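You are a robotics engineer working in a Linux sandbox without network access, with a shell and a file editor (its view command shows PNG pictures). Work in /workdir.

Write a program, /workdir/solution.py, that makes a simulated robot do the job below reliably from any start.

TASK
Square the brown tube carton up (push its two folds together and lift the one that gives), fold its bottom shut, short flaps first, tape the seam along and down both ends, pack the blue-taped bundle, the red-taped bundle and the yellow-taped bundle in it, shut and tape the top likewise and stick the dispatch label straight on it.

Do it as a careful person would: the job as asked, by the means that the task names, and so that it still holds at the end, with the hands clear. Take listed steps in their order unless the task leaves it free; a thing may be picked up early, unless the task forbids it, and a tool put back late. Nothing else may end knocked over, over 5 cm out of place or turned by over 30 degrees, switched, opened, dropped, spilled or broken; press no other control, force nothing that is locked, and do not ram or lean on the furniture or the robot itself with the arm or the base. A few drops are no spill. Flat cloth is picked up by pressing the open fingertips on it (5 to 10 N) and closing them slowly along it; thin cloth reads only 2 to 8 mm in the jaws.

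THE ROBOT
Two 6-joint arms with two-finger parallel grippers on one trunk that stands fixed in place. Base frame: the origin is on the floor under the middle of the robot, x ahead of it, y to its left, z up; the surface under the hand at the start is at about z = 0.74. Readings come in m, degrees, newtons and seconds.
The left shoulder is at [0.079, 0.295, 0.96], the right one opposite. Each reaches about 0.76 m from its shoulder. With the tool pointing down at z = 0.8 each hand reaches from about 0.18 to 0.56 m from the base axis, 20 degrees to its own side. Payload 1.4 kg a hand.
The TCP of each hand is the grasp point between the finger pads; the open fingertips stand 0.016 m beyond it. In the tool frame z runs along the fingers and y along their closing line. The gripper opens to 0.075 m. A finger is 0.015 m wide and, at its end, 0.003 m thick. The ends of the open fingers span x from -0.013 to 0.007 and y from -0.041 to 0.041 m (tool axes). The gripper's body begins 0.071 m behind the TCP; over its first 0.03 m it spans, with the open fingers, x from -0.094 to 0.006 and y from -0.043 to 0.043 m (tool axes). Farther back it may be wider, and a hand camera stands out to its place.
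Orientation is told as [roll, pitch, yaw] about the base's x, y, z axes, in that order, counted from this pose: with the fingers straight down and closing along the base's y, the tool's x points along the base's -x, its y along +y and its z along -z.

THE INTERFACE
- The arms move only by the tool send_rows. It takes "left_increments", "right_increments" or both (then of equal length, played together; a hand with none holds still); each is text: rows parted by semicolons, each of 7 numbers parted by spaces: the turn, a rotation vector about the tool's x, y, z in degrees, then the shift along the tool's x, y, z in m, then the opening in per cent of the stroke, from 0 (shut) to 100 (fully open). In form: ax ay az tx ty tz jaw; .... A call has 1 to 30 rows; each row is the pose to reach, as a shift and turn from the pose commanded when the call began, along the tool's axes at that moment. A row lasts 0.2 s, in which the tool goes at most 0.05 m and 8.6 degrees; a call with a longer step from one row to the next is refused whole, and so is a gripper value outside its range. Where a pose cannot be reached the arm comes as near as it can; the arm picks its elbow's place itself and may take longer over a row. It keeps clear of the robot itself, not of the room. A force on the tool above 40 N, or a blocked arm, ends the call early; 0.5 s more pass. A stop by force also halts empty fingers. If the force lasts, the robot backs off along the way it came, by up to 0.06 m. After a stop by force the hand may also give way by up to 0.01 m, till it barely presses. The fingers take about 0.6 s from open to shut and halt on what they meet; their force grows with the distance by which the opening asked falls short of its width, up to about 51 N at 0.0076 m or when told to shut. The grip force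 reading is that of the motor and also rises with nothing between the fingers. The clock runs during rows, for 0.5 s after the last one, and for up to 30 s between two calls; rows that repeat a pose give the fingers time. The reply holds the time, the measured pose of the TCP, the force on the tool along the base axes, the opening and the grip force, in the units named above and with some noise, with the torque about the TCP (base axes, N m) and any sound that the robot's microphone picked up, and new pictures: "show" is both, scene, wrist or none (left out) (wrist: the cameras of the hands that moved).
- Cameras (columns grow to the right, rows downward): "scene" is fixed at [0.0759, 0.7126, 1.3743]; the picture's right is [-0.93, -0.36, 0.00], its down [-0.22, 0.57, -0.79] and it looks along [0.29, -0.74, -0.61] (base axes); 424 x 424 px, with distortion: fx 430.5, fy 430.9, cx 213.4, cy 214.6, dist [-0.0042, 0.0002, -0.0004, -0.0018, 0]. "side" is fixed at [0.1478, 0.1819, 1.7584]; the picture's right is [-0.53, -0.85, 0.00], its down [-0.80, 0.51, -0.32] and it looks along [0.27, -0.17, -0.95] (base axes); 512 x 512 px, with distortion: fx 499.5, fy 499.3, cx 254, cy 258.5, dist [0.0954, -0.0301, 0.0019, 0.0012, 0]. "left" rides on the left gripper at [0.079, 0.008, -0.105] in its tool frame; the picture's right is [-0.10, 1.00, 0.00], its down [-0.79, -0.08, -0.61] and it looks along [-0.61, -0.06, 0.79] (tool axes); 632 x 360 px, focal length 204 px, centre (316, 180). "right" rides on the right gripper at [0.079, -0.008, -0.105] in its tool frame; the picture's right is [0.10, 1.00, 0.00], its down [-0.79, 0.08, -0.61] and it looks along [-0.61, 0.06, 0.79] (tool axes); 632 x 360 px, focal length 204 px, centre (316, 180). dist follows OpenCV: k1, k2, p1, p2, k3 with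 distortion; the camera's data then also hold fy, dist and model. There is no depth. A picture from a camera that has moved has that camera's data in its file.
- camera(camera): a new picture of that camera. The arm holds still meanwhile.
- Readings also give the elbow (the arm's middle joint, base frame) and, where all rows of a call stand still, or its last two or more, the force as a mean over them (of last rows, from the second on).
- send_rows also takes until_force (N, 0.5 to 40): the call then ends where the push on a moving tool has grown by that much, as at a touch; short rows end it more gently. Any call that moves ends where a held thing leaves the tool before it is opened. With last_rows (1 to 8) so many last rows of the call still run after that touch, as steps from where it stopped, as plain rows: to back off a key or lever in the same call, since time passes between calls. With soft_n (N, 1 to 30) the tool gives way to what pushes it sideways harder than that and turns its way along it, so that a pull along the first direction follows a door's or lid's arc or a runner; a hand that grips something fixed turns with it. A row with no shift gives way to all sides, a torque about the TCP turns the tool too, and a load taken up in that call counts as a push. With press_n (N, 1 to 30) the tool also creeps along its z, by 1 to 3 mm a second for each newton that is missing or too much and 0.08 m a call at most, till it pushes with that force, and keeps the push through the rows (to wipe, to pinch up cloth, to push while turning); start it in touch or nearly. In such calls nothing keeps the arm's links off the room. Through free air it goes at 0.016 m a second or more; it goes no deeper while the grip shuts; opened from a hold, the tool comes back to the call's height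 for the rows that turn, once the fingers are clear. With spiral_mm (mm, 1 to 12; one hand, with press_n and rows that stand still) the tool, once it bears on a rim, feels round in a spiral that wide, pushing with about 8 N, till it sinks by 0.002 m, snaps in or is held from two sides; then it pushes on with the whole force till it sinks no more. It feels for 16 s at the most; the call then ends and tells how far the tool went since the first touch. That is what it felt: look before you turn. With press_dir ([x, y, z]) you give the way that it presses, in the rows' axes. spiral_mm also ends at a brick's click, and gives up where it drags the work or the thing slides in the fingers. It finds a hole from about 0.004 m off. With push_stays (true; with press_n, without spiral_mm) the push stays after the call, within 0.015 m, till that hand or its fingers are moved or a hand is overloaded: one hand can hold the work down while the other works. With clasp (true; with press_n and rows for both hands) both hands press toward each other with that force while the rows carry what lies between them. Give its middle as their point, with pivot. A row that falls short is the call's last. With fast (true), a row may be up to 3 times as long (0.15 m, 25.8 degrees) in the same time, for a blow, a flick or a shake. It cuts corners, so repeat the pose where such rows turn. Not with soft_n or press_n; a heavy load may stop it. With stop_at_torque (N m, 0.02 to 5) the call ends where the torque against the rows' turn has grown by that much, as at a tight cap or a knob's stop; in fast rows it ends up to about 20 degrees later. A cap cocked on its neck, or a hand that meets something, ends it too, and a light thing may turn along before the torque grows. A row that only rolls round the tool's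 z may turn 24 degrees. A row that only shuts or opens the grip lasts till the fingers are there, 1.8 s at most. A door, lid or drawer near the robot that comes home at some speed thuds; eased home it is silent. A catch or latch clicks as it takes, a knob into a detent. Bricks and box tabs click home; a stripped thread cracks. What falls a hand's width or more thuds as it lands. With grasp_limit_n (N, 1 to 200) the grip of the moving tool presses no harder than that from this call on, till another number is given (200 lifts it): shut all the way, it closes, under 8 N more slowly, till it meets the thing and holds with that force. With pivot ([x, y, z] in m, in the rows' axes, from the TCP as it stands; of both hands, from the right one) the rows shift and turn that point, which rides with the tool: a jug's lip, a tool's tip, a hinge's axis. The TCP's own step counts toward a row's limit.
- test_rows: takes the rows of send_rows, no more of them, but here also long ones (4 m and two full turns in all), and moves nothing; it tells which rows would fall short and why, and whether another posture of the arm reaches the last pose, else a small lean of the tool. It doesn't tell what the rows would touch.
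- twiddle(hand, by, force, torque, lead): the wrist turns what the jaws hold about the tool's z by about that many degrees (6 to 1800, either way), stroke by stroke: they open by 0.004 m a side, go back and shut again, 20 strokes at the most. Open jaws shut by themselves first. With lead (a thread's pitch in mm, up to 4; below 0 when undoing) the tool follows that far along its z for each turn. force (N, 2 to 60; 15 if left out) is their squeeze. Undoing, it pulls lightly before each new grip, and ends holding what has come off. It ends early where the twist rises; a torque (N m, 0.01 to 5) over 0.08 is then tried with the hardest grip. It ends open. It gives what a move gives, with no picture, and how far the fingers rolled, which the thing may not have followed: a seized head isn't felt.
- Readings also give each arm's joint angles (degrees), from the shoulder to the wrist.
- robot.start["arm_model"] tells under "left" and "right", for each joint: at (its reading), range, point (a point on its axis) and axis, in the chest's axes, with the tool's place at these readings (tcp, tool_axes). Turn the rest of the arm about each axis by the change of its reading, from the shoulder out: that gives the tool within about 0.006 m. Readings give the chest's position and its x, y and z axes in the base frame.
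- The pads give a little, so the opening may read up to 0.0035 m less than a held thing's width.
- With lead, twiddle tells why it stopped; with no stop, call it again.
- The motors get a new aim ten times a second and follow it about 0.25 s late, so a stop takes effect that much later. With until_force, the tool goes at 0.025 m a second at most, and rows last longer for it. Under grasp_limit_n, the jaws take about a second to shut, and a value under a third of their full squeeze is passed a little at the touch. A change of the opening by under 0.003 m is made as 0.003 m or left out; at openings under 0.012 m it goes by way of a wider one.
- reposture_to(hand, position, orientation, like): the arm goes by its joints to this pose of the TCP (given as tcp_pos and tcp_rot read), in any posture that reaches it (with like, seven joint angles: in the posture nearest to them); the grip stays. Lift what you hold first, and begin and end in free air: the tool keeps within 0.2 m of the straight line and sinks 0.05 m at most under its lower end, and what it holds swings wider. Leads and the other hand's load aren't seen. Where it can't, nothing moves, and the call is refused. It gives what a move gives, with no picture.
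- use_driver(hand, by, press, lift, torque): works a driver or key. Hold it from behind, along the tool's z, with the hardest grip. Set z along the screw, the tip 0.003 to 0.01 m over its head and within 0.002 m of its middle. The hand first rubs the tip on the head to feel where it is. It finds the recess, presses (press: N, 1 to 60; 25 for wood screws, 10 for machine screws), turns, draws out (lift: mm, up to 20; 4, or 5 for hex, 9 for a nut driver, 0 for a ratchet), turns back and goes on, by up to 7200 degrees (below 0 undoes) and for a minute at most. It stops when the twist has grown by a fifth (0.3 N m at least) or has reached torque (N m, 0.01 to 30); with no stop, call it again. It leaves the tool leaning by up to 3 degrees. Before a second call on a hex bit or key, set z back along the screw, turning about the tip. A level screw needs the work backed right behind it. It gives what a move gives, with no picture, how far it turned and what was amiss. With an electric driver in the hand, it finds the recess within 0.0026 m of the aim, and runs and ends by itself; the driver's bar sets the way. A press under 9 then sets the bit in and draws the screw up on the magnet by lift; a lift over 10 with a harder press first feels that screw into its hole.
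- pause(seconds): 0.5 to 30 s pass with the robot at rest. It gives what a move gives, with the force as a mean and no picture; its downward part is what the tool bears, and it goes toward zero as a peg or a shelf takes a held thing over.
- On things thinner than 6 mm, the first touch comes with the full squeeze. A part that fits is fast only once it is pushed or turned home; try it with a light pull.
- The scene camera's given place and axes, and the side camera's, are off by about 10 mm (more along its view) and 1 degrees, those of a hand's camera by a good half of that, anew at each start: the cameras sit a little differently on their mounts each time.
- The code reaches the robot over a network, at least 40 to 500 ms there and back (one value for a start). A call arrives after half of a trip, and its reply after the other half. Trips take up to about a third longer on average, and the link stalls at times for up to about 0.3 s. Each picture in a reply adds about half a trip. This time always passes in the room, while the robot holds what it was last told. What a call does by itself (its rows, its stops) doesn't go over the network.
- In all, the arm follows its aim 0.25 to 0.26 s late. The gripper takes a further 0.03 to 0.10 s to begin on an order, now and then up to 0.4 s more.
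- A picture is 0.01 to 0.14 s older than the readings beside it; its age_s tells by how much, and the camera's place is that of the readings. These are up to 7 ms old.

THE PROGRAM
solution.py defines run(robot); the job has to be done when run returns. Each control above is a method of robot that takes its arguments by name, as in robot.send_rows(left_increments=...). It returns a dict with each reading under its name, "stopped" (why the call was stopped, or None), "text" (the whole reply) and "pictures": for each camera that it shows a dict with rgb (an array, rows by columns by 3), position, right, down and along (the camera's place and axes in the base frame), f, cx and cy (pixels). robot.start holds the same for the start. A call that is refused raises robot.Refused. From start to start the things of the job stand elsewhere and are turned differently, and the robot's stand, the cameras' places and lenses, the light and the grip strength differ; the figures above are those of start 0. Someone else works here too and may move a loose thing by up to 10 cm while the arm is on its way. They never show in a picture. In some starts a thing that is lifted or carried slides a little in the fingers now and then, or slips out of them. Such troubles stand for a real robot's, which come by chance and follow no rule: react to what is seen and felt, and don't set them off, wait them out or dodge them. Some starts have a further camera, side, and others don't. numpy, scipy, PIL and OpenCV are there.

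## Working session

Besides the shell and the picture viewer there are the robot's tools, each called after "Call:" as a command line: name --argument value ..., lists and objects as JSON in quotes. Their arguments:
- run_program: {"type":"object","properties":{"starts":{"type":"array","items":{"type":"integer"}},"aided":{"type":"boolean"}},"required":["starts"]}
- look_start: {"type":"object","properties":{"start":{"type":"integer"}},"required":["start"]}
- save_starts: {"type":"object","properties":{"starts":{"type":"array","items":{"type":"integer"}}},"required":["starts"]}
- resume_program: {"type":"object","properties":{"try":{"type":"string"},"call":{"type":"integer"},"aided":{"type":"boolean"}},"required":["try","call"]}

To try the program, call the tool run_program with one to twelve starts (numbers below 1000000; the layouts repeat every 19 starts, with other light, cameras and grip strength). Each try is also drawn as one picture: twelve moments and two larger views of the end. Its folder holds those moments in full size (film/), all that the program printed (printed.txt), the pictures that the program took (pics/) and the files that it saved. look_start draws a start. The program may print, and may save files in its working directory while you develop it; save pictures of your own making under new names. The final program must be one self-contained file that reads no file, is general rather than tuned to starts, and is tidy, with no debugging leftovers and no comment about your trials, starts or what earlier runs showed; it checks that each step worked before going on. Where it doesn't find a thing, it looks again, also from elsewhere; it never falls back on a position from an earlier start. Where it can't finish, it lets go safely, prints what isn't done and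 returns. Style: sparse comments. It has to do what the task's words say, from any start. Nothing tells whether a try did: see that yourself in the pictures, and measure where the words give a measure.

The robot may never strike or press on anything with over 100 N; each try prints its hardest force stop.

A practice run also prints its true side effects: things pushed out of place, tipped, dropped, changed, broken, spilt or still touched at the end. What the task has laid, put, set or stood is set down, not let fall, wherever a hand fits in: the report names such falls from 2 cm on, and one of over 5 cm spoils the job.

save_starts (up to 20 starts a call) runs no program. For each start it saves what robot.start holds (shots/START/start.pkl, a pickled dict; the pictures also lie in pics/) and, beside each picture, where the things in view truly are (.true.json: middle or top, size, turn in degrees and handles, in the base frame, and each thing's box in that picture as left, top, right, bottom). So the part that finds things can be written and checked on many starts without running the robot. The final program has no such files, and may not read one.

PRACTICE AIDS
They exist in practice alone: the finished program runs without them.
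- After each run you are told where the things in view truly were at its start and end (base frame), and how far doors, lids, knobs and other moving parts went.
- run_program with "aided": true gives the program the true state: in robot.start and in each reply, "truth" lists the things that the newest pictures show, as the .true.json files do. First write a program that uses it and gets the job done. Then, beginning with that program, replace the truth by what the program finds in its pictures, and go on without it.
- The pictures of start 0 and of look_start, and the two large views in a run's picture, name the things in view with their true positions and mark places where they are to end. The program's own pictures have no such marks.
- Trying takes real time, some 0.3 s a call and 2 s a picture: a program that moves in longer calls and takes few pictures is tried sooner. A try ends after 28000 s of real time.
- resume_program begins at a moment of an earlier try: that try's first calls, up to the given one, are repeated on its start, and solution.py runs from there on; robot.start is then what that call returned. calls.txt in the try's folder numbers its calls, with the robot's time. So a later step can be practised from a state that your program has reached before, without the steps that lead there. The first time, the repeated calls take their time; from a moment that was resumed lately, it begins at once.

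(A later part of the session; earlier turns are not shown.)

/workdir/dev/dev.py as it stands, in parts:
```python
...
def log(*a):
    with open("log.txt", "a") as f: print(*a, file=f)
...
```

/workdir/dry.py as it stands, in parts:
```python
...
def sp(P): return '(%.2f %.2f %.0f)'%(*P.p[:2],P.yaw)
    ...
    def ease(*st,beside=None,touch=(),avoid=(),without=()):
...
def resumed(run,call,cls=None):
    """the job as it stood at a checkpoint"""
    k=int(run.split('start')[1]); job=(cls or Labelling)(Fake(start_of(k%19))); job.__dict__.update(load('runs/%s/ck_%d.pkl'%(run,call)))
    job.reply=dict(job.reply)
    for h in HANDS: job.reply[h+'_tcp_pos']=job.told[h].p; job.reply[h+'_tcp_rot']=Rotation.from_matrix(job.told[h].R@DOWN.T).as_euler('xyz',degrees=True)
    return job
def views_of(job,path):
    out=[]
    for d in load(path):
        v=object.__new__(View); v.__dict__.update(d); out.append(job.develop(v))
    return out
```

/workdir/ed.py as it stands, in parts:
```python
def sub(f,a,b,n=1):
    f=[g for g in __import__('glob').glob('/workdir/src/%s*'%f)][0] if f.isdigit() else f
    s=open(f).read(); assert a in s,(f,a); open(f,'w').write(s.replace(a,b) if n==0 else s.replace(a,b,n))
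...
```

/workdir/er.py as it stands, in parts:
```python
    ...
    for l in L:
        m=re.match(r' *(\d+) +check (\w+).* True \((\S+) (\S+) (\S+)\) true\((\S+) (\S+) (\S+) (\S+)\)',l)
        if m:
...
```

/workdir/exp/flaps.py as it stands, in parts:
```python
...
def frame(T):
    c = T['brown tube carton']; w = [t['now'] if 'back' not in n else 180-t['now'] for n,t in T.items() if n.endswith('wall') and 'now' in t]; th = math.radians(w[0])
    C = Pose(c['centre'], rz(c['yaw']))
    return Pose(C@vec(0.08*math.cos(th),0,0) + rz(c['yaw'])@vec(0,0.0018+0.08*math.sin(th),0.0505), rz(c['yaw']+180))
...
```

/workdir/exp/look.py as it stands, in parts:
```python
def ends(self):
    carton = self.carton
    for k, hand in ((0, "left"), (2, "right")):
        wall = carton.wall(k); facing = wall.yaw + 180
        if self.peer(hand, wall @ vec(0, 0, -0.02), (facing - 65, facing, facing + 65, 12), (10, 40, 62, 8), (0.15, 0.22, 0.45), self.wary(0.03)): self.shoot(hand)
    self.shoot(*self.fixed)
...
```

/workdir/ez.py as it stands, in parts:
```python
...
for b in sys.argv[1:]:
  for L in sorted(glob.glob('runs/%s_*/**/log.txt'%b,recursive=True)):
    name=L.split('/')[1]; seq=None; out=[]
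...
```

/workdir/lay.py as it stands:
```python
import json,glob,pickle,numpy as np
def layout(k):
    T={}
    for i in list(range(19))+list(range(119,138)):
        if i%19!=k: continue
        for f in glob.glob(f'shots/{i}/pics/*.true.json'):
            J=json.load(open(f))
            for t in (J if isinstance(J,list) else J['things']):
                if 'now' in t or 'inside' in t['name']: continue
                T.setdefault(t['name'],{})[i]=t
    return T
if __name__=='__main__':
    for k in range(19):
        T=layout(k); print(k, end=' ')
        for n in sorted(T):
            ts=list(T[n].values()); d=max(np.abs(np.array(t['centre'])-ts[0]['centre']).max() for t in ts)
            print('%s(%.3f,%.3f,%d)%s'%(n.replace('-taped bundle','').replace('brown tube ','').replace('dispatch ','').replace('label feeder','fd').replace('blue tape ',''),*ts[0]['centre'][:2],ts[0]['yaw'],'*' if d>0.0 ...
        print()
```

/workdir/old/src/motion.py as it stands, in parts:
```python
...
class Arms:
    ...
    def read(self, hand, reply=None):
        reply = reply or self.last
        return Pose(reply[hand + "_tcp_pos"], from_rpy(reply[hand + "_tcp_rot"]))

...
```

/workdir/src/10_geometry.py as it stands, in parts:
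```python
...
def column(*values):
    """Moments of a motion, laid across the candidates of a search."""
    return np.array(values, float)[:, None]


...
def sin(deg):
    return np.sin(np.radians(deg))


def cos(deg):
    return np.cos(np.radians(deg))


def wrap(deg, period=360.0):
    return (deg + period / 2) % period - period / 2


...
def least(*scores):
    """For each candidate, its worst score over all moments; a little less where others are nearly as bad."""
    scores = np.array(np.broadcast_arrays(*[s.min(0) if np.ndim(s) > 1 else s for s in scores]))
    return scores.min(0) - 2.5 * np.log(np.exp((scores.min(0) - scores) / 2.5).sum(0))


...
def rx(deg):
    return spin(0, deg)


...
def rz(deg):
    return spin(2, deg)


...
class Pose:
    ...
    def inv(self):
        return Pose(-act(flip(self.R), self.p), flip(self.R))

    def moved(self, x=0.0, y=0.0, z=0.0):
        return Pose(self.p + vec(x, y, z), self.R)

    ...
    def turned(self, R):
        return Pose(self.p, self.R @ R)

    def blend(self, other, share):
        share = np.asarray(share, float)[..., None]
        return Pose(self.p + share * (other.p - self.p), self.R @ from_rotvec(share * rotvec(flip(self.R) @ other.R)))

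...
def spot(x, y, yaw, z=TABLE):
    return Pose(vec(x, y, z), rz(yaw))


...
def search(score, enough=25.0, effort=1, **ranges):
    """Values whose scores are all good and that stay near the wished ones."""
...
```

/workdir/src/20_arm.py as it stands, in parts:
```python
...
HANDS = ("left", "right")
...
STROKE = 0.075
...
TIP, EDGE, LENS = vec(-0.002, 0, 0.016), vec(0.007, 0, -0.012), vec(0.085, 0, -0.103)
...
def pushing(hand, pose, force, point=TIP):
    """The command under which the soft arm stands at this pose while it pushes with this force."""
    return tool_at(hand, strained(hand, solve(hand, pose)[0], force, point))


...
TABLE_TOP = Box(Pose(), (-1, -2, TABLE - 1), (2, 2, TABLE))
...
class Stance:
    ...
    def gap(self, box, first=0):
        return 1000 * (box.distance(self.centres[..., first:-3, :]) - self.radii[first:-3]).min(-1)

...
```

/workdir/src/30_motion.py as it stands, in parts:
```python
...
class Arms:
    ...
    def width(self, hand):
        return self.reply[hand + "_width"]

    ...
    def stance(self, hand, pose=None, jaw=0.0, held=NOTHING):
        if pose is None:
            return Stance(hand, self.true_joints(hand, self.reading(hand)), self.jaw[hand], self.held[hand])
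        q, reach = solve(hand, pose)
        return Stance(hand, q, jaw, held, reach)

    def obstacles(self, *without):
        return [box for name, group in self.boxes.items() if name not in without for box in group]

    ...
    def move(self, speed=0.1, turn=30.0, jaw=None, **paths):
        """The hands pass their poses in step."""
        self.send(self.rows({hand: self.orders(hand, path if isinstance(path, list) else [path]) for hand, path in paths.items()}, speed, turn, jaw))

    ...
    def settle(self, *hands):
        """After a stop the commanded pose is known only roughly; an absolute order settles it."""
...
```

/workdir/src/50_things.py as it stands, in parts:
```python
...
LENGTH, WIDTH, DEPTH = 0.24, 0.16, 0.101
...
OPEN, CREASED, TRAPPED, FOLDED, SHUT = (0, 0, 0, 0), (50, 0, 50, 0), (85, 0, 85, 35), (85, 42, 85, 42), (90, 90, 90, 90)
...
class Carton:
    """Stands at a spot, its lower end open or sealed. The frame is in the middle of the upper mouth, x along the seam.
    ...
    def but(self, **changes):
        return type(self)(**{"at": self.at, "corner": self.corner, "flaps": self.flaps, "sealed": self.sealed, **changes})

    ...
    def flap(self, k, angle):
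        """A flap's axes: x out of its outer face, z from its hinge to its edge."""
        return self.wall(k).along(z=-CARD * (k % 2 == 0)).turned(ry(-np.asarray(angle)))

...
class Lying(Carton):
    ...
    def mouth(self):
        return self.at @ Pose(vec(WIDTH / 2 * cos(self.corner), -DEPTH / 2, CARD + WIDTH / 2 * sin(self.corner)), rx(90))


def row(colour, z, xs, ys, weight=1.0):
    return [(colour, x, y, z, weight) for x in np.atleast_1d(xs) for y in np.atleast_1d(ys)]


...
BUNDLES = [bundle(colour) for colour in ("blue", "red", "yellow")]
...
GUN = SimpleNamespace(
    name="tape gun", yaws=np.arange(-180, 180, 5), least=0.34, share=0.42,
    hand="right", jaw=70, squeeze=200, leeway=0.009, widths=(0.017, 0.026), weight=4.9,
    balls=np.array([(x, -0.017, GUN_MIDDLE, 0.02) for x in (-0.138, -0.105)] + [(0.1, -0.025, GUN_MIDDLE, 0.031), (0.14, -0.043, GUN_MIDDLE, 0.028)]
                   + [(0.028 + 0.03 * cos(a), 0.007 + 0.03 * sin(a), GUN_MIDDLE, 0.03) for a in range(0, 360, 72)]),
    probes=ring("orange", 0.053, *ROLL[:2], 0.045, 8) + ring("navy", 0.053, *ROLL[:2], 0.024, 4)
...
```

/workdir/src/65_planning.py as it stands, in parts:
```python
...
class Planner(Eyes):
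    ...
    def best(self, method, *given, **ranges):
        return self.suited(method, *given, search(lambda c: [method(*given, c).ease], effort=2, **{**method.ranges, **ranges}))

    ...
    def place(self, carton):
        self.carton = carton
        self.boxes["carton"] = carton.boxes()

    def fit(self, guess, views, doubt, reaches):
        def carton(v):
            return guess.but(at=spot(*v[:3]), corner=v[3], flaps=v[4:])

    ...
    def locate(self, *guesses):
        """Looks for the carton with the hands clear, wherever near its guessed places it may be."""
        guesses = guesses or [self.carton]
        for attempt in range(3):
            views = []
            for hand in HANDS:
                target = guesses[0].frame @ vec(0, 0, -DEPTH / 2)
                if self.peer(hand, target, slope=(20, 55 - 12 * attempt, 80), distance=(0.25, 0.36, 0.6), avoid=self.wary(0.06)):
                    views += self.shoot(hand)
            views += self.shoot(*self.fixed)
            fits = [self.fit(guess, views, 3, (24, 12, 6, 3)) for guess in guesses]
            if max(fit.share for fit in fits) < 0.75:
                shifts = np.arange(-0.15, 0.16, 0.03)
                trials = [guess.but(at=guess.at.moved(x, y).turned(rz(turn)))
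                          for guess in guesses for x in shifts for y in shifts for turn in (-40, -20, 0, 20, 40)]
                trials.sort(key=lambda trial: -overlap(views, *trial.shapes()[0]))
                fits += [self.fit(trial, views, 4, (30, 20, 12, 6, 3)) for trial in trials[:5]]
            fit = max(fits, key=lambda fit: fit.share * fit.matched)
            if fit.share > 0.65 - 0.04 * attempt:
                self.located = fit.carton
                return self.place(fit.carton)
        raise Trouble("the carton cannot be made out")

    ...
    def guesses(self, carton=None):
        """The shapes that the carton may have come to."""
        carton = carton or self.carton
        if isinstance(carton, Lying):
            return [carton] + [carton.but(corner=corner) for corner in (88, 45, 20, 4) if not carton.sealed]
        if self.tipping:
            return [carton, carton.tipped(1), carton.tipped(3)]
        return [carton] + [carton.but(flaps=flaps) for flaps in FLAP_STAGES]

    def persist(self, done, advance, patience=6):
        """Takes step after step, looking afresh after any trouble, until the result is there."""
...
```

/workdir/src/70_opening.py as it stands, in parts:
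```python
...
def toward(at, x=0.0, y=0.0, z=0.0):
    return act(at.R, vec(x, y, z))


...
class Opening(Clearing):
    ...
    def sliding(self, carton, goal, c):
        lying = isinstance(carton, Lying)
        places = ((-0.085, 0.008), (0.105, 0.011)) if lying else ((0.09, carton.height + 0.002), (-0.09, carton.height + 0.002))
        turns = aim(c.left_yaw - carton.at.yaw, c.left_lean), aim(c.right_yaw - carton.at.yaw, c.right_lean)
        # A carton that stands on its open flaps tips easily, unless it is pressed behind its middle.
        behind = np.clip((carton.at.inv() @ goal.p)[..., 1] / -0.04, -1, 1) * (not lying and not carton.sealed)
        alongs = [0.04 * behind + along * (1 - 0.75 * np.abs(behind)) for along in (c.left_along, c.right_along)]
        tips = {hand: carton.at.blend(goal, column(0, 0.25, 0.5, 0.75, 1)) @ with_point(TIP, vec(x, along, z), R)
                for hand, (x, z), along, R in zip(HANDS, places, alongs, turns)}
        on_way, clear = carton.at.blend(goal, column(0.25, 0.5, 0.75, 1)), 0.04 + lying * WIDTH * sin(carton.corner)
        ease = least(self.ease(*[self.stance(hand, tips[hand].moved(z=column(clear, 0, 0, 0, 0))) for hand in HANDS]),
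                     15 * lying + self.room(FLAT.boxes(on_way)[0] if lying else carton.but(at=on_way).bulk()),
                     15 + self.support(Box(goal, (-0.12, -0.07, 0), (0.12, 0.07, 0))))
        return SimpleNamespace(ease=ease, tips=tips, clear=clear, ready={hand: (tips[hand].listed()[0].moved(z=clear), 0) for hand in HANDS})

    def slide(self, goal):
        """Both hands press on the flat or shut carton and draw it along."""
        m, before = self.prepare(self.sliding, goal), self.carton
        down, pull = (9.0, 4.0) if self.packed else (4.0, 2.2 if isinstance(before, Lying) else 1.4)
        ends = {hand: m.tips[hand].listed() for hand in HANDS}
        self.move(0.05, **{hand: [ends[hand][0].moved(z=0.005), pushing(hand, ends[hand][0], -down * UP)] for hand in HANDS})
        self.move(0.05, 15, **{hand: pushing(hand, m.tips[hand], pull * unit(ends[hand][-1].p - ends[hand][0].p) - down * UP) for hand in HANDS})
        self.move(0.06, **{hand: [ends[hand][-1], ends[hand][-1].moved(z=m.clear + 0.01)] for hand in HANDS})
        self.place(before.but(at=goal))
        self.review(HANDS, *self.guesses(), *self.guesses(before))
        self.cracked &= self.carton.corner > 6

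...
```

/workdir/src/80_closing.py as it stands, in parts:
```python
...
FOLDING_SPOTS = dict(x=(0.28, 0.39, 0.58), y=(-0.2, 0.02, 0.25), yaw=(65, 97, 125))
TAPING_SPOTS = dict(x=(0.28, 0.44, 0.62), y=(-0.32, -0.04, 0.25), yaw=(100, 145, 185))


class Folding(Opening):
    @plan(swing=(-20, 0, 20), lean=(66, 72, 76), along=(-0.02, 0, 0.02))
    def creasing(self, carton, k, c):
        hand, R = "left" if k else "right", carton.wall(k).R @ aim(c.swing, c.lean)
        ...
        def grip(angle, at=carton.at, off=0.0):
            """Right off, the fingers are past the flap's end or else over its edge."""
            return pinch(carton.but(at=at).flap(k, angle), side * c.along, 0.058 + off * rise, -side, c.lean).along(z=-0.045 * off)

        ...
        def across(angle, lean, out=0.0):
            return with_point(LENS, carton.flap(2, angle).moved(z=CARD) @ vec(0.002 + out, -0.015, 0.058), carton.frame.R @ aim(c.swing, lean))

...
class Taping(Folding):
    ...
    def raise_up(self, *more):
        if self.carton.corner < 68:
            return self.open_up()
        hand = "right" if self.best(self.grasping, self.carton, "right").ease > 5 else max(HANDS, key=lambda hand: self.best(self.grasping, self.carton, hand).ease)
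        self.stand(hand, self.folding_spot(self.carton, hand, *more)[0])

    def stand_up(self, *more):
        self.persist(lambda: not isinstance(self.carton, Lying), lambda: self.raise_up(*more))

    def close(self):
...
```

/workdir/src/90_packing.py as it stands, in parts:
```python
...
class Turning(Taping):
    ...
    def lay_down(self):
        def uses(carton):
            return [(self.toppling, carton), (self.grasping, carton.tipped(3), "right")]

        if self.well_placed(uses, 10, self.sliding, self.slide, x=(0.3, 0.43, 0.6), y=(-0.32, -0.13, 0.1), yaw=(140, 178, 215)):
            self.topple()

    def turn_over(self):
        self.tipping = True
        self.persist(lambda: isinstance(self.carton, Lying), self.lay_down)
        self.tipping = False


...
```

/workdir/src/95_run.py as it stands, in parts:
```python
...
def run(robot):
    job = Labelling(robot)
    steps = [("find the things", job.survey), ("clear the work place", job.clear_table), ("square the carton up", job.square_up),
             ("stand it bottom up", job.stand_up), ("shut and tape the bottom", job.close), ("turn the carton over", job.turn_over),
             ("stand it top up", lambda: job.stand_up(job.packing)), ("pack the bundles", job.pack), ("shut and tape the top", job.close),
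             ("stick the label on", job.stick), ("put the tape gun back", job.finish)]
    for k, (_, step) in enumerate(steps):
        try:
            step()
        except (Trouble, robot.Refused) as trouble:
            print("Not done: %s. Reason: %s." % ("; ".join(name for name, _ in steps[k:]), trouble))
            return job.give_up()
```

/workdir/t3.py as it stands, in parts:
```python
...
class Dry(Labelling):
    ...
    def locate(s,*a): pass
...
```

```bash
cd /workdir && cat dev/runner.py | cut -c1-260; cat go.py; cat ed.py; cat dry.py | head -60 | cut -c1-200
```

```text
import traceback, os, re
def sp(P): return "(%.3f %.3f %.1f)" % (*P.p[:2], P.yaw)
def sc(c): return "%s%s c%.0f f%s" % (type(c).__name__[0], sp(c.at), c.corner, np.round(c.flaps).astype(int))
def tru(name):
    t = TRUTH.get(name); return "" if not t else "true(%.3f %.3f %.3f %.1f)" % (*t["centre"], t["yaw"])
BEFORE = {}
def changes():
    out = []
    for n, t in sorted(TRUTH.items()):
        if "now" in t and "back wall" not in n and "right wall" not in n: k, v = "".join(w[0] for w in n.split()[3:5]), np.array([t["now"]]); lim = 1.5
        elif "yaw" in t and "inside" not in n and "leaflet" not in n: k, v = n.split()[-1][:3] if "bundle" not in n else n[0], np.array([*np.multiply(t["centre"], 1000), 2 * t["yaw"]]); lim = 2
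        else: continue
        if k not in BEFORE or np.abs(BEFORE[k] - v).max() > lim:
            BEFORE[k] = v; out.append(k + ("%.0f" % v[0] if len(v) == 1 else "(%.0f %.0f %.0f %.0f)" % (*v[:3], v[3] / 2)))
    return " ".join(out)
def overlay(name, views, shapes):
    ims = []
    for v in views:
        im = np.uint8(np.clip((v.raw * v.gain)[..., ::-1], 0, 255)).copy()
        for col, sol in shapes:
            s = outline(v, sol)
            if len(s):
                for p in v.project(between(np.vstack(sol), s)): cv2.circle(im, tuple(np.round(p).astype(int)), 1, (0, 255, 0), -1)
        ims.append(cv2.resize(im, None, fx=360 / im.shape[0], fy=360 / im.shape[0]))
    cv2.imwrite(name + ".jpg", np.hstack(ims))
def instrument(job, robot):
    cls = type(job); last = {}
    def wrap_(name, before=None, after=None):
        f = getattr(cls, name)
        def g(self, *a, **k):
            if before: before(name, a, k)
            t = time.process_time()
            try: r = f(self, *a, **k)
            except Trouble as e:
                if not getattr(e, "seen", 0): log("%4d  TROUBLE in %s: %s" % (robot.n, name, str(e)[:60])); e.seen = 1
                raise
            if after: after(name, a, r, time.process_time() - t)
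            return r
        setattr(cls, name, g)
    def checkpoint(name, a, k):
        log("%4d %s %s  t=%.0f" % (robot.n, name.upper(), " ".join(sp(x) if isinstance(x, Pose) else getattr(x, "name", str(x)[:20]) for x in a), robot.t))
        save("ck_%d.pkl" % robot.n, state_of(job))
    def shot(name, a, r, t): last.setdefault("v", []).extend(r)
    def fresh(name, a, k): last["v"] = []
    def fitted(name, a, r, t): last["fit"] = r; last.setdefault("shares", []).append(float(round(r.share, 2)))
    def seen(name, a, r, t):
        log("%4d   %s %s %s share %s n %d %s" % (robot.n, name, r, sc(job.carton), last.pop("shares")[-8:], last["fit"].matched, tru("brown tube carton")))
        overlay("o_%04d" % robot.n, last["v"][-4:], job.carton.shapes()); save("v_%d.pkl" % robot.n, plain(last["v"]))
    def checked(name, a, r, t):
        n = {"label": "dispatch label", "tape gun": "blue tape gun"}.get(a[0].name, a[0].name.replace(" ", "-taped "))
        log("%4d   %s %s %s %s %s" % (robot.n, name, a[0].name, r, sp(job.at[a[0].name]), tru(n)))
        overlay("o_%04d" % robot.n, last["v"][-4:], a[0].shapes(job.at[a[0].name]))
    def gripped(name, a, r, t):
        th = a[0]; at = job.tool(th.hand) @ job.grips[th.name].inv(); n = {"tape gun": "blue tape gun"}.get(th.name, th.name.replace(" ", "-taped "))
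        log("%4d   grip %s %s share %.2f n %d est %s %s tilt %s" % (robot.n, th.name, np.round(r.values * (1000, 1000, 1000, 1, 1, 1), 1), r.share, r.matched, np.round(at @ vec(0, 0, 0.029 if th is GUN else 0.0175), 3), tru(n), TRUTH.get(n, {}).get("tilt")))
        overlay("o_%04d" % robot.n, last["v"][-4:], th.shapes(at))
    def result(name, a, r, t): log("%4d   %s %s" % (robot.n, name, sp(r) if isinstance(r, Pose) else (np.round(r.values, 3), round(r.share, 2)) if hasattr(r, "values") else r), tru("dispatch label") if "label" in name else "")
    adjust_ = adjust
    def adjusted(*a, **k): r = adjust_(*a, **k); last["fits"] = last.get("fits", [])[-4:] + [r]; return r
    globals()["adjust"] = adjusted; check_grip = cls.check_grip
    def regripped(self, th, *h):
        try: return check_grip(self, th, *h)
        except Trouble:
            log("%4d   fits %s" % (robot.n, [(np.round(r.values * (1000, 1000, 1000, 1, 1, 1))[::2].tolist(), round(float(r.share), 2), int(r.matched)) for r in last["fits"] if len(r.values) == 6])); save("v_%d.pkl" % robot.n, plain(last["v"])); save("ck_%d.pk
    cls.check_grip = regripped
    wrap_("check_grip", fresh, gripped)
    for name in ("taped", "shows_inside", "label_shows", "label_in_hand"): wrap_(name, None, result)
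    def planned(name, a, r, t): log("%4d   plan %s %.0f [%s] %.1fs" % (robot.n, a[0].__name__, r.ease, " ".join("%s=%.3g" % kv for kv in vars(r.c).items() if kv[0] != "ease"), t))
    def spotted(name, a, r, t): log("%4d   spot %s %.0f %.1fs" % (robot.n, sp(r[0]), r[1], t))
    send = cls.send
    def told(self, rows, again=2, **o):
        count = len(next(iter(rows.values()))); step = (CHUNK if last.get("drawing") or not TAPE_ONLY else 0) or count
        for i in range(0, count, step):
            try: send(self, {h: r[i:i + step] for h, r in rows.items()}, again, **o, **(dict(show=SHOW) if CHUNK and SHOW and not last.get("going") else {}))
            finally:
                for th in (GUN, *BUNDLES):
                    t = TRUTH.get({"tape gun": "blue tape gun"}.get(th.name, th.name.replace(" ", "-taped ")))
                    if th.name not in self.grips or not t or t["n"] != robot.n: last.pop(th.name, 0) if th.name not in self.grips else 0; continue
                    p = 1000 * (self.tool(th.hand).inv() @ np.array(t["centre"])); w = 1000 * self.width(th.hand)
                    p0, w0 = last.setdefault(th.name, (p, w))
                    if 1.5 < abs(w - w0) < 6 or w < 10: log("%4d   SLID %s %s w%.1f -> %s w%.1f" % (robot.n, th.name, p0.round(), w0, p.round(), w)); last[th.name] = (p, w)
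                if VERBOSE and last.get("drawing") and GUN.name in self.grips:
                    g, b = TRUTH["blue tape gun"], dict(TRUTH["brown tube carton"]); b["top"] = min([b["centre"] + rz(b["yaw"]) @ (0, s, 0) for s in (0.0818, -0.0818)], key=lambda p: norm(p - self.carton.at.p)); est = self.tool("right") @ self.grips[GUN.name].
                    n = est.R[:, 2]; v = np.subtract(g["centre"], g["handles"][0]); v = unit(v - n * (v @ n)); R = np.column_stack([v, np.cross(n, v), n]) @ rz(-10.38)
                    F = spot(*b["top"][:2], self.carton.at.yaw + wrap(b["yaw"] - self.carton.at.yaw, 180), self.carton.frame.p[2]); G = F.inv() @ Pose(g["centre"], R); E = self.carton.frame.inv() @ est
                    hh = lambda G: np.degrees(np.arctan2(-G.R[2, 0], -G.R[0, 0]))
                    log("%4d     true %s h%.0f n%s | est %s h%.0f | f%s" % (robot.n, np.round(1000 * (G @ ROLLER)).astype(int), hh(G), np.round(np.degrees(G.R[::2, 2])).astype(int), np.round(1000 * (E @ NOSE)).astype(int), hh(E),
                        np.round(F.R.T @ self.felt("right", self.grips[GUN.name].inv() @ NOSE), 1)), "l%s %s r%s" % (np.round(1000 * (F.inv() @ self.tool("left") @ TIP)).astype(int), np.round(F.R.T @ self.felt("left"), 1), np.round(F.R.T @ self.reply["right_fo
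                elif VERBOSE and not last.get("going"):
                    log("%4d     " % robot.n + " ".join("%s%s f%s r%.0f w%.1f" % (h[0].upper(), "[%.0f %.0f %.1f]" % tuple(1000 * (self.tool(h) @ TIP)), np.round(self.felt(h), 1), norm(self.reply[h + "_force"]), 1000 * self.width(h)) for h in rows),
                        changes())
    cls.send = told; go = cls.go
    def going(self, *a, **k):
        last["going"] = 1
        try: go(self, *a, **k)
        finally: last["going"] = 0
    cls.go = going
    draw = cls.draw
    def drawing(self, *a, **k):
        last["drawing"] = 1
        try: return draw(self, *a, **k)
        finally: last["drawing"] = 0
    cls.draw = drawing
    for name in CHECKPOINTS:
        if hasattr(cls, name): wrap_(name, checkpoint)
    def surveyed(name, a, r, t): log("  ".join("%s %s" % (n, sp(p)) for n, p in job.at.items()))
    def keep(name, a, r, t): save("v_survey.pkl", plain(a[0]))
    def spied(name, a, r, t): save("v_survey.pkl", plain(a[1])) if "footing" not in vars(job) and a[0] is LEAFLET or a[0].name not in job.at and r is None else 0
    wrap_("survey", None, surveyed); wrap_("map_table", None, keep); wrap_("spy", None, spied); wrap_("shoot", None, shot); wrap_("fit", None, fitted); wrap_("inspect", fresh, seen); wrap_("locate", fresh, seen)
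    wrap_("check", fresh, checked); wrap_("best", None, planned); wrap_("best_spot", None, spotted); wrap_("go"); wrap_("stand_by"); wrap_("move")
TAPE_ONLY = 1
CHECKPOINTS = "lay_tape survey park open_up slide crack square stand crease trap roll_in haul flatten spread turn_gun tape shift topple put_in stick take_label lay_label wipe free_hands drag finish".split()
def run(robot):
    _, STAGES, FIRST, STATE = min(CASES, key=lambda c: abs(c[0] - robot.start['time_s']))
    robot = Spy(robot, FIRST); job = JOB(robot)
    if STATE: job.__dict__.update(unpack(pickle.loads(zlib.decompress(base64.b64decode(STATE)))))
    instrument(job, robot); t = time.process_time()
    try:
        for stage in STAGES:
            log("%4d == %s" % (robot.n, stage)); save("ck_%d.pkl" % robot.n, state_of(job)); exec(stage if "(" in stage else "job.%s()" % stage)
    except Trouble as e: print("TROUBLE", stage, e)
    except Exception: print(traceback.format_exc()[-900:])
    log("%4d END t=%.0f cpu=%.0f MB=%.0f" % (robot.n, robot.t, time.process_time() - t, __import__("resource").getrusage(0).ru_maxrss / 1e3)); save("ck_%d.pkl" % robot.n, state_of(job)); save("truth.pkl", TRUTH)
"""go.py 'stage;stage' [TRY CALL] ['stage;stage' TRY CALL ...]: builds a dev solution.py"""
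import os,sys,glob,base64,zlib,re,py_compile
ALL='survey;clear_table;square_up;stand_up;close;turn_over;job.stand_up(job.packing);pack;close;stick;finish'
def stages(s):
    s=s.replace('ALL',ALL)
    for k in range(12,0,-1): s=s.replace('FROM%d'%k,';'.join(ALL.split(';')[k:]))
    return s.split(';')
src=''.join(open(f).read() for f in sorted(glob.glob('src/*.py'))); job=re.findall(r'^class (\w+)',src,re.M)[-1]
a=sys.argv[1:]; cases=[]
if len(a)==1: cases=[(0.0,stages(a[0]),0,'')]
for s,run,call in zip(a[::3],a[1::3],a[2::3]):
    t=[float(l.split()[1]) for l in open('runs/%s/calls.txt'%run) if l.split()[0]==call][0]
    cases.append((t,stages(s),int(call),base64.b64encode(zlib.compress(open(glob.glob('runs/%s/**/ck_%s.pkl'%(run,call),recursive=True)[0],'rb').read())).decode()))
open('solution.py','w').write(src+open('dev/dev.py').read()+open('dev/runner.py').read()+(open(os.environ['EXP']).read() if 'EXP' in os.environ else '')+'VERBOSE=%s\nCHUNK=%s\nSHOW=%r\n'%(os.environ.get('V',1),os.environ.get('CHUNK',0),os.environ.get('SHOW',''))+'JOB=%s\nCASES=%r\n'%(job,cases))
py_compile.compile('solution.py',doraise=True)
def sub(f,a,b,n=1):
    f=[g for g in __import__('glob').glob('/workdir/src/%s*'%f)][0] if f.isdigit() else f
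    s=open(f).read(); assert a in s,(f,a); open(f,'w').write(s.replace(a,b) if n==0 else s.replace(a,b,n))
def cut(f,a,b,new):
    f=[g for g in __import__('glob').glob('/workdir/src/%s*'%f)][0] if f.isdigit() else f
    s=open(f).read(); i=s.index(a); j=s.index(b,i+1) if b else len(s); open(f,'w').write(s[:i]+new+s[j:])
"""offline: plans only, truth layouts"""
from lib import *
from lay import layout
GUNS={0:(0.343,-0.448,5),3:(0.772,-0.074,50),10:(0.343,-0.498,5),11:(0.736,-0.109,50),12:(0.343,-0.598,5),14:(0.343,-0.478,5),15:(0.493,-0.498,5),16:(0.493,-0.498,5),17:(0.393,-0.498,5)}
def world(k,cls):
    job=cls(Fake(start_of(k))); T={n:list(v.values())[0] for n,v in layout(k).items()}
    g=T.get('blue tape gun'); g=(*g['centre'][:2],g['yaw']) if g else GUNS[k]; job.note(GUN,g); F=spot(g[0],g[1],g[2]-5)
    for b in BUNDLES: t=T[b.name.replace(' ','-taped ')]; job.note(b,(*t['centre'][:2],t['yaw']+90))
    t=T['dispatch label']; job.note(LABEL,(*t['centre'][:2],t['yaw']+90))
    t=T.get('leaflet'); L=spot(*t['centre'][:2],t['yaw']+90) if t and t['centre'][0]>0.3 else F.along(0.32,0.5); L=L.along(-0.096); job.note(LEAFLET,(*L.p[:2],L.yaw))
    job.table=Box(F,(-0.21,-0.23,-1),(0.42,0.82,1)); job.boxes['walls']=[Box(F,(0.4,-2,-1),(1,2,1)),Box(F,(-2,-2,-1),(2,-0.21,1))]
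    cells=PLAN+UP*TABLE; m=np.uint8((job.table.distance(cells)<0.005)|(Box(F,(-0.6,0.82,-1),(0.42,1.4,1)).distance(cells)<0.005)&(PLAN[...,0]>0.19))
    job.footing=CELL*(cv2.distanceTransform(m,cv2.DIST_L2,3)-cv2.distanceTransform(1-m,cv2.DIST_L2,3))
    t=T['brown tube carton']; job.place(Lying(spot(*t['centre'][:2],t['yaw']),2)); return job
def cs(c): return ' '.join('%s=%.3g'%(k,v) for k,v in vars(c).items() if k!='ease')
def sp(P): return '(%.2f %.2f %.0f)'%(*P.p[:2],P.yaw)
def parked(job,out):
    for b in sorted(BUNDLES,key=lambda b:-norm(job.at[b.name].p-job.carton.at.p)):
        m=job.best(job.taking,job.at[b.name],b,job.carton); goal=job.parking_place(b,m.grip)
        if goal: job.note(b,(*goal.p[:2],goal.yaw)); out.append('%s %.0f l%.0f>%s'%(b.name[0],m.ease,m.c.lean,sp(goal)))
        else: out.append('%s stays %s'%(b.name[0],[int(np.min(x)) for x in job.parking(job.at[b.name],b,m.grip)]))
PARAMS=0
def why(job,method,*given,c=None,below=15):
    """names the low scores of a plan"""
    c=c or job.best(method,*given).c; found=[]; n=[0]; cls=type(job)
    def add(name,s):
        s=np.ravel(s)
        if s.min()<below: found.append('%d:%s@%d=%.0f'%(n[0],name,s.argmin(),s.min()))
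    def ball(s,b,first=0):
        d=b.distance(s.centres[...,first:-3,:])-s.radii[first:-3]; return first+d.reshape(-1,d.shape[-1]).min(0).argmin()
    def ease(*st,beside=None,touch=(),avoid=(),without=()):
        n[0]+=1
        for o in (*st[1:],beside):
            if o: add('apart',st[0].apart(o))
        for s in st:
            h=s.hand[0].upper(); q=s.q-job.offset[s.hand]; lim=np.minimum(q-LOW,HIGH-q)
            add(h+'q%d'%(1+lim.reshape(-1,6).min(0).argmin()),5+3*lim.min(-1)); add(h+'reach',4+1500*s.reach)
            for name,g in job.boxes.items():
                if name not in ('carton',*without):
                    for i,b in enumerate(g): add('%s.%d-%s%d'%(h,ball(s,b),name.split()[0],i),s.gap(b))
            for i,b in enumerate(avoid): add('%s.%d-avoid%d'%(h,ball(s,b),i),s.gap(b))
            for i,b in enumerate((TABLE_TOP,*touch)): add('%s.%d-%s'%(h,ball(s,b,FINGERS),'touch%d'%(i-1) if i else 'table'),s.gap(b,FINGERS))
        return cls.ease(job,*st,beside=beside,touch=touch,avoid=avoid,without=without)
    def room(box,without=()):
        n[0]+=1; keep=job.boxes
        for name,g in keep.items():
            if name not in ('carton',*without): job.boxes={name:g}; add('room-'+name.split()[0],cls.room(job,box))
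        job.boxes=keep; return cls.room(job,box,without)
    def support(box): add('support',15+cls.support(job,box)); return cls.support(job,box)
    job.ease,job.room,job.support=ease,room,support
    try: m=method(*given,c)
    finally: del job.ease,job.room,job.support
    return '%s %.0f %s%s'%(method.__name__,np.min(m.ease),'[%s] '%cs(c) if PARAMS else '',' '.join(sorted(found,key=lambda f:float(f.split('=')[1]))[:4]))
def resumed(run,call,cls=None):
    """the job as it stood at a checkpoint"""
    k=int(run.split('start')[1]); job=(cls or Labelling)(Fake(start_of(k%19))); job.__dict__.update(load('runs/%s/ck_%d.pkl'%(run,call)))
    job.reply=dict(job.reply)
    for h in HANDS: job.reply[h+'_tcp_pos']=job.told[h].p; job.reply[h+'_tcp_rot']=Rotation.from_matrix(job.told[h].R@DOWN.T).as_euler('xyz',degrees=True)
    return job
def views_of(job,path):
```

```bash
cd /workdir && cat > q1.py <<'E'
from dry import *
import glob,re
job=resumed('155_start146',201)
c=job.carton; m=job.best(job.trapping,c)
angles, leans, forces = np.array([(40, 72, 0), (55, 75, 3), (70, 78, 4), (85, 78, 4), (90, 62, 4), (95, 46, 5), (100, 40, 5)], float).T
P=m.across(angles,leans); O=pushing("right", P, -forces[:, None] * c.flap(2, angles).R[..., 0], LENS)
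F=c.frame.inv()
print('tip',np.round(1000*(F@P@TIP))); print('lens',np.round(1000*(F@P@LENS))); print('cmd tip',np.round(1000*(F@O@TIP))); print('cmd lens',np.round(1000*(F@O@LENS)))
for d in sorted(glob.glob('runs/15[25]_start*')):
    L=open(d+'/log.txt').read().split('\n')
    for i,l in enumerate(L):
        if ' TRAP ' in l:
            blk=L[i:i+14]
            try:
                pl=[x for x in blk if 'plan trapping' in x][0]; ins=[x for x in blk if 'inspect' in x][0]
                x,y,yaw,co=map(float,re.search(r'C\((\S+) (\S+) (\S+)\) c(\d+)',ins).groups())
                r=[x for x in blk[blk.index(ins):] if ' R[' in x][0]
                p=np.array(re.search(r'R\[(\S+) (\S+) (\S+)\]',r).groups(),float)/1000
                t=np.array(re.search(r'true\((\S+) (\S+) (\S+) (\S+)\)',ins).groups(),float)
                q=spot(x,y,yaw).inv()@p
                print(d[5:],'T' if p[2]<0.86 else 'B',np.round(1000*q).astype(int),'yaw %.0f c%.0f'%(yaw,co),re.search(r'f\[.*?\]',ins)[0],'at %.3f %.3f'%(x,y),re.search(r'swing=\S+',pl)[0],' '.join(re.findall(r'[lr][bt]\d+',r)), 'dy %.0f'%(1000*(y-(t[1]+0.0818*np.cos(np.radians(t[3]))))))
            except Exception as e: print(d,'?',e)
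E
./py q1.py 2>&1 | cut -c1-170 | head -90
```

```text
tip [[ 54.  19.  92.]
 [ 62.  20.  88.]
 [ 66.  20.  82.]
 [ 70.  20.  67.]
 [ 82.  20.  23.]
 [ 82.  20. -23.]
 [ 78.  20. -43.]]
lens [[-86.  16.  46.]
 [-76.  16.  35.]
 [-68.  16.  22.]
 [-65.  16.   7.]
 [-64.  16.   2.]
 [-64.  16.  -3.]
 [-65.  16.  -8.]]
cmd tip [[ 54.  19.  92.]
 [ 64.  25.  80.]
 [ 66.  26.  66.]
 [ 67.  25.  48.]
 [ 77.  26.   5.]
 [ 76.  28. -42.]
 [ 72.  27. -61.]]
cmd lens [[-86.  16.  46.]
 [-74.  20.  28.]
 [-70.  24.   9.]
 [-69.  25.  -8.]
 [-69.  23. -11.]
 [-69.  22. -18.]
 [-70.  21. -23.]]
152_start103 B [102  12 168] yaw 98 c84 f[ 53 -10  46  -4] at 0.375 -0.009 swing=6.05 lb120 rb84 dy -5
152_start103 T [90 24 73] yaw 85 c90 f[58 -7 56  3] at 0.391 0.002 swing=2.96 lt89 rt129 dy -13
152_start104 B [113   7 187] yaw 95 c87 f[54  0 56 -4] at 0.389 -0.042 swing=5.13 lb84 rb78 dy -10
152_start104 T [87 27 72] yaw 88 c89 f[56 -7 52 -2] at 0.378 0.004 swing=4.29 lt92 rt131 dy -12
152_start105 B [108   7 186] yaw 94 c88 f[56 -2 48 -3] at 0.388 0.031 swing=3.52 lb85 rb76 dy -3
152_start105 T [91 18 76] yaw 78 c92 f[57 -7 54 -6] at 0.339 0.011 swing=0.466 lt89 rt132 dy -30
152_start106 B [ 88  23 150] yaw 106 c88 f[54  3 47  1] at 0.404 0.078 swing=3.57 lb128 rb88 dy 1
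152_start106 T [89 23 74] yaw 100 c90 f[54 -8 46 -7] at 0.418 0.075 swing=2.89 lt85 rt126 dy 31
152_start107 B [111   9 187] yaw 95 c87 f[52 -1 50 -3] at 0.390 -0.047 swing=5.09 lb86 rb78 dy -4
152_start107 T [89 19 77] yaw 88 c90 f[58  2 52  0] at 0.391 0.027 swing=1.57 lt89 rt133 dy -2
152_start108 B [ 88  25 148] yaw 90 c88 f[55 -2 52  0] at 0.416 -0.044 swing=4.34 lb131 rb96 dy 0
152_start108 T [87 24 69] yaw 89 c90 f[56  2 52  5] at 0.392 0.005 swing=2.79 lt93 rt130 dy -1
152_start109 B [ 70  14 145] yaw 94 c89 f[55 -6 60 -7] at 0.405 -0.001 swing=4.78 lb114 rb77 dy -6
152_start109 T [87 21 71] yaw 83 c86 f[58 -7 52 -5] at 0.363 -0.005 swing=3.41 lt88 rt125 dy -28
152_start110 B [ 89  26 149] yaw 97 c83 f[54 -1 52 -1] at 0.405 -0.044 swing=5.95 lb131 rb94 dy -21
152_start110 T [87 25 74] yaw 95 c86 f[55 -6 55  1] at 0.388 0.028 swing=4.51 lt129 rt92 dy -36
152_start111 B [ 88  27 147] yaw 98 c87 f[53  0 51 -2] at 0.404 -0.053 swing=4.92 lb133 rb96 dy -18
152_start111 T [86 21 71] yaw 94 c89 f[53  7 52  0] at 0.386 0.024 swing=2.67 lt131 rt94 dy -33
152_start112 B [110  10 185] yaw 92 c89 f[54 -5 53 -2] at 0.399 -0.039 swing=4.39 lb84 rb78 dy -7
152_start112 T [88 22 74] yaw 87 c90 f[58  3 52  2] at 0.392 0.015 swing=2.52 lt88 rt130 dy -9
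152_start113 B [110  11 190] yaw 98 c88 f[54  1 44 -1] at 0.391 -0.011 swing=4.81 lb82 rb77 dy -1
152_start113 T [89 18 74] yaw 85 c89 f[57  1 55  2] at 0.399 0.020 swing=1.51 lt92 rt133 dy -5
152_start114 B [ 88  26 147] yaw 99 c88 f[53 -2 50 -2] at 0.397 -0.044 swing=5.19 lb135 rb98 dy -16
152_start114 T [89 24 74] yaw 91 c91 f[57  4 56 -1] at 0.392 0.032 swing=2.57 lt93 rt133 dy -3
155_start133 B [ 87  25 148] yaw 99 c84 f[53  1 59 -1] at 0.391 -0.038 swing=5.73 lb128 rb92 dy -17
155_start133 T [87 20 73] yaw 89 c87 f[58 -3 52 -1] at 0.378 0.031 swing=2.65 lt89 rt127 dy -10
155_start141 B [ 95  22 156] yaw 93 c88 f[55 -6 57 -4] at 0.402 -0.031 swing=5.07 lb126 rb89 dy 3
155_start141 T [91 22 75] yaw 86 c90 f[59  1 51  1] at 0.391 0.009 swing=2.15 lt89 rt131 dy -11
155_start142 B [ 88  25 149] yaw 98 c88 f[53 -2 52 -3] at 0.403 -0.013 swing=5.15 lb134 rb97 dy -11
155_start142 T [90 24 74] yaw 87 c89 f[57 -7 52  1] at 0.369 0.003 swing=3.76 lt92 rt133 dy -14
155_start143 B [ 91  22 153] yaw 99 c88 f[56 -1 54 -2] at 0.388 -0.037 swing=3.65 lb135 rb92 dy -1
155_start143 T [91 21 77] yaw 74 c92 f[55  1 59 -8] at 0.321 -0.033 swing=1.4 lt90 rt133 dy -42
155_start145 B [ 88  24 149] yaw 93 c87 f[53 -2 46 -1] at 0.407 -0.043 swing=4.56 lb135 rb94 dy -6
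155_start145 T [88 20 77] yaw 88 c89 f[58  1 52  3] at 0.385 0.022 swing=2.51 lt90 rt133 dy -6
155_start146 B [110   2 185] yaw 91 c89 f[56 -1 51 -3] at 0.424 0.012 swing=1.51 lb80 rb77 dy 3
runs/155_start147 ? list index out of range
runs/155_start147 ? list index out of range
155_start152 B [112  12 186] yaw 98 c88 f[54  3 53 -7] at 0.378 -0.034 swing=4.69 lb83 rb78 dy -14
155_start152 T [87 24 73] yaw 93 c90 f[56 -8 52 -1] at 0.385 0.037 swing=3.28 lt92 rt130 dy -2
155_start161 B [ 86  23 148] yaw 86 c84 f[54 -1 55 -2] at 0.405 -0.046 swing=5.06 lb126 rb94 dy -14
155_start161 T [86 24 71] yaw 81 c85 f[55 -8 52 -6] at 0.353 -0.013 swing=4.22 lt92 rt128 dy -32
155_start162 B [ 89  21 151] yaw 99 c87 f[53  2 52 -2] at 0.386 -0.049 swing=4.33 lb132 rb92 dy -8
155_start162 T [89 25 73] yaw 75 c90 f[57  3 52  0] at 0.309 -0.046 swing=3.31 lt93 rt133 dy -46
155_start166 B [116   9 188] yaw 93 c87 f[55 -1 52 -6] at 0.386 0.002 swing=4.9 lb73 rb76 dy -11
155_start166 T [89 21 73] yaw 88 c88 f[57 -8 50 -7] at 0.368 0.037 swing=2.81 lt90 rt128 dy -18
155_start181 B [111   7 186] yaw 93 c87 f[53 -1 55 -1] at 0.400 -0.052 swing=4.26 lb84 rb78 dy -5
```

```bash
cd /workdir && cat > e1.py <<'E'
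from ed import *
sub('65','''        for hand in HANDS:
            self.settle(hand)
            if min(self.stance(hand).gap(box) for box in [TABLE_TOP, *self.obstacles("trunk")]) > 20:
                continue
            if 0.001 < self.width(hand) < 0.008:
                self.grip(hand, 40)
''','''        carrying = [thing.hand for thing in (GUN, *BUNDLES) if thing.name in self.grips]
        for hand in HANDS:
            self.settle(hand)
            if hand not in carrying and self.jaw[hand] == 0 and self.width(hand) > 0.001:
                self.grip(hand, 40 + min(60, 100 * self.width(hand) / STROKE))
            if min(self.stance(hand).gap(box) for box in [TABLE_TOP, *self.obstacles("trunk")]) > 20:
                continue
''')
sub('65','''                fits += [self.fit(trial, views, 4, (30, 20, 12, 6, 3)) for trial in trials[:5]]
''','''                for kind in (Carton, Lying):
                    fits += [self.fit(trial, views, 4, (30, 20, 12, 6, 3)) for trial in [trial for trial in trials if type(trial) is kind][:5]]
''')
sub('65','''        if isinstance(carton, Lying):
            return [carton] + [carton.but(corner=corner) for corner in (88, 45, 20, 4) if not carton.sealed]
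        if self.tipping:
''','''        if isinstance(carton, Lying):
            return [carton, carton.upended()] if carton.sealed else [carton] + [carton.but(corner=corner) for corner in (88, 45, 20, 4)]
        if self.tipping and not carton.sealed:
''')
sub('50','''CARD + WIDTH / 2 * sin(self.corner)), rx(90))
''','''CARD + WIDTH / 2 * sin(self.corner)), rx(90))

    def upended(self):
        """Standing with its taped end up."""
        return Carton(self.at.turned(rz(180.0 * (abs(wrap(self.at.yaw - 135)) > 90))), 90, SHUT)
''')
sub('90','''    def turn_over(self):
        self.tipping = True
        self.persist(lambda: isinstance(self.carton, Lying), self.lay_down)
        self.tipping = False
''','''    def turn_over(self, *uses):
        def advance():
            self.raise_up(*uses) if isinstance(self.carton, Lying) else self.lay_down()

        self.tipping = True
        self.persist(lambda: self.carton.sealed and not isinstance(self.carton, Lying), advance, 9)
        self.tipping = False
''')
sub('80','''    def stand_up(self, *more):
        self.persist(lambda: not isinstance(self.carton, Lying), lambda: self.raise_up(*more))
''','''    def stand_up(self):
        self.persist(lambda: not isinstance(self.carton, Lying), self.raise_up)
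''')
sub('95','''("shut and tape the bottom", job.close), ("turn the carton over", job.turn_over),
             ("stand it top up", lambda: job.stand_up(job.packing)), ("pack the bundles", job.pack), ("shut and tape the top", job.close),
             ("stick the label on", job.stick), ("put the tape gun back", job.finish)]''','''("shut and tape the bottom", job.close),
             ("turn it top up", lambda: job.turn_over(job.packing)), ("pack the bundles", job.pack), ("shut and tape the top", job.close),
             ("stick the label on", job.stick), ("put the tape gun back", job.finish)]''')
sub('go.py',"close;turn_over;job.stand_up(job.packing);pack","close;job.turn_over(job.packing);pack")
sub('70','''        ease = least(self.ease(*[self.stance(hand, tips[hand].moved(z=column(clear, 0, 0, 0, 0))) for hand in HANDS]),
''','''        ease = least(self.ease(*[self.stance(hand, tips[hand].moved(z=column(clear, 0, 0, 0, 0, clear + 0.01))) for hand in HANDS]),
''')
sub('70','''        tips = {hand: carton.at.blend(goal, column(0, 0.25, 0.5, 0.75, 1)) @''','''        tips = {hand: carton.at.blend(goal, column(0, 0.25, 0.5, 0.75, 1, 1)) @''')
sub('70','''        self.move(0.06, **{hand: [ends[hand][-1], ends[hand][-1].moved(z=m.clear + 0.01)] for hand in HANDS})
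        self.place(before.but(at=goal))
''','''        self.place(before.but(at=goal))
        self.move(0.06, **{hand: [ends[hand][-1], ends[hand][-1].moved(z=m.clear + 0.01)] for hand in HANDS})
''')
sub('80','''        angles, leans, forces = np.array([(40, 72, 0), (55, 75, 3), (70, 78, 4), (85, 78, 4), (90, 62, 4), (95, 46, 5), (100, 40, 5)], float).T
        self.move(0.05, 20, right=pushing("right", m.across(angles, leans), -forces[:, None] * self.carton.flap(2, angles).R[..., 0], LENS))
''','''        angles, leans, forces, inward, down = np.array(HOLDING_DOWN, float).T
        held = pushing("right", m.across(angles, leans), -forces[:, None] * self.carton.flap(2, angles).R[..., 0], LENS)
        self.move(0.05, 20, right=pushing("right", held, toward(self.carton.at, -inward, 0, -down) * (not self.carton.sealed)))
''')
sub('80','''yaw=(100, 145, 185))
''','''yaw=(100, 145, 185))

# Onto both short flaps: the right one's angle, the hand's lean, the camera's push, and the fingertip's push inward and down.
HOLDING_DOWN = [(40, 72, 0, 0, 0), (55, 75, 3, 0, 0), (70, 78, 4, 0, 0), (85, 78, 4, 0, 0), (88, 70, 4, 0.3, 0), (90, 62, 4, 1.8, 1.5),
                (95, 46, 5, 1.5, 1.5), (100, 40, 5, 0.5, 0.5)]
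''')
E
python3 e1.py && cat > q2.py <<'E'
from dry import *
job=resumed('155_start146',201)
c=job.carton; m=job.best(job.trapping,c)
angles, leans, forces, inward, down = np.array(HOLDING_DOWN, float).T
P=m.across(angles,leans); O=pushing("right", P, -forces[:, None] * c.flap(2, angles).R[..., 0], LENS)
O2=pushing("right", O, toward(c.at, -inward, 0, -down))
F=c.frame.inv()
print(np.hstack([np.round(1000*(F@X@p)) for p in (TIP,LENS) for X in (P,O,O2)]))
job=resumed('155_start181',382)
views=views_of(job,'runs/155_start181/v_391.pkl')
for g in ([job.carton],job.guesses()):
    job.peer=lambda *a,**k: False; job.shoot=lambda *a,**k: views
    t=time.time()
    try: job2=job.carton; job.locate(*g); print(type(job.carton).__name__,sp(job.carton.at),job.carton.flaps,time.time()-t); job.place(job2)
    except Trouble as e: print(e)
job=resumed('155_start181',401)
views=views_of(job,'runs/155_start181/v_416.pkl'); job.peer=lambda *a,**k: False; job.shoot=lambda *a,**k: views
job.locate(*job.guesses()); print(type(job.carton).__name__,sp(job.carton.at),job.carton.flaps)
E
./py q2.py 2>&1 | tail -20 | cut -c1-200; grep -n " TRAP " runs/155_start{146,166,181,152}/log.txt runs/152_start{105,113}/log.txt | cut -c1-80
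```

```text
[[ 54.  19.  92.  54.  19.  92.  54.  19.  92. -86.  16.  46. -86.  16.  46. -86.  16.  46.]
 [ 62.  20.  88.  64.  25.  80.  64.  25.  80. -76.  16.  35. -74.  20.  28. -74.  20.  28.]
 [ 66.  20.  82.  66.  26.  66.  66.  26.  66. -68.  16.  22. -70.  24.   9. -70.  24.   9.]
 [ 70.  20.  67.  67.  25.  48.  67.  25.  48. -65.  16.   7. -69.  25.  -8. -69.  25.  -8.]
 [ 77.  20.  45.  73.  26.  26.  73.  26.  26. -64.  16.   4. -70.  24. -10. -70.  24. -10.]
 [ 82.  20.  23.  77.  26.   5.  67.  28.  -9. -64.  16.   2. -69.  23. -11. -80.  28. -19.]
 [ 82.  20. -23.  76.  28. -42.  64.  30. -54. -64.  16.  -3. -69.  22. -18. -80.  27. -23.]
 [ 78.  20. -43.  72.  27. -61.  68.  28. -65. -65.  16.  -8. -70.  21. -23. -74.  23. -24.]]
Carton (0.33 -0.09 172) (np.float64(90.03614057650523), np.float64(84.90910294312876), np.float64(90.31589203689826), np.float64(90.06706866503669)) 1.9191246032714844
Lying (0.33 -0.12 173) (np.float64(-2.8955148789162846), np.float64(2.365759874741741), np.float64(-3.9383460950069606), np.float64(0.0)) 5.3945393562316895
Carton (0.33 -0.13 166) (np.float64(88.28836013327715), np.float64(88.31523435872992), np.float64(90.0308297439671), np.float64(94.60503046949898))
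runs/155_start146/log.txt:149: 201 TRAP   t=335
runs/155_start166/log.txt:151: 201 TRAP   t=412
runs/155_start166/log.txt:531: 549 TRAP   t=1121
runs/155_start181/log.txt:153: 202 TRAP   t=354
runs/155_start152/log.txt:157: 209 TRAP   t=425
runs/155_start152/log.txt:501: 532 TRAP   t=1048
runs/152_start105/log.txt:153: 205 TRAP   t=370
runs/152_start105/log.txt:561: 574 TRAP   t=1039
runs/152_start113/log.txt:151: 202 TRAP   t=368
runs/152_start113/log.txt:474: 507 TRAP   t=926
```

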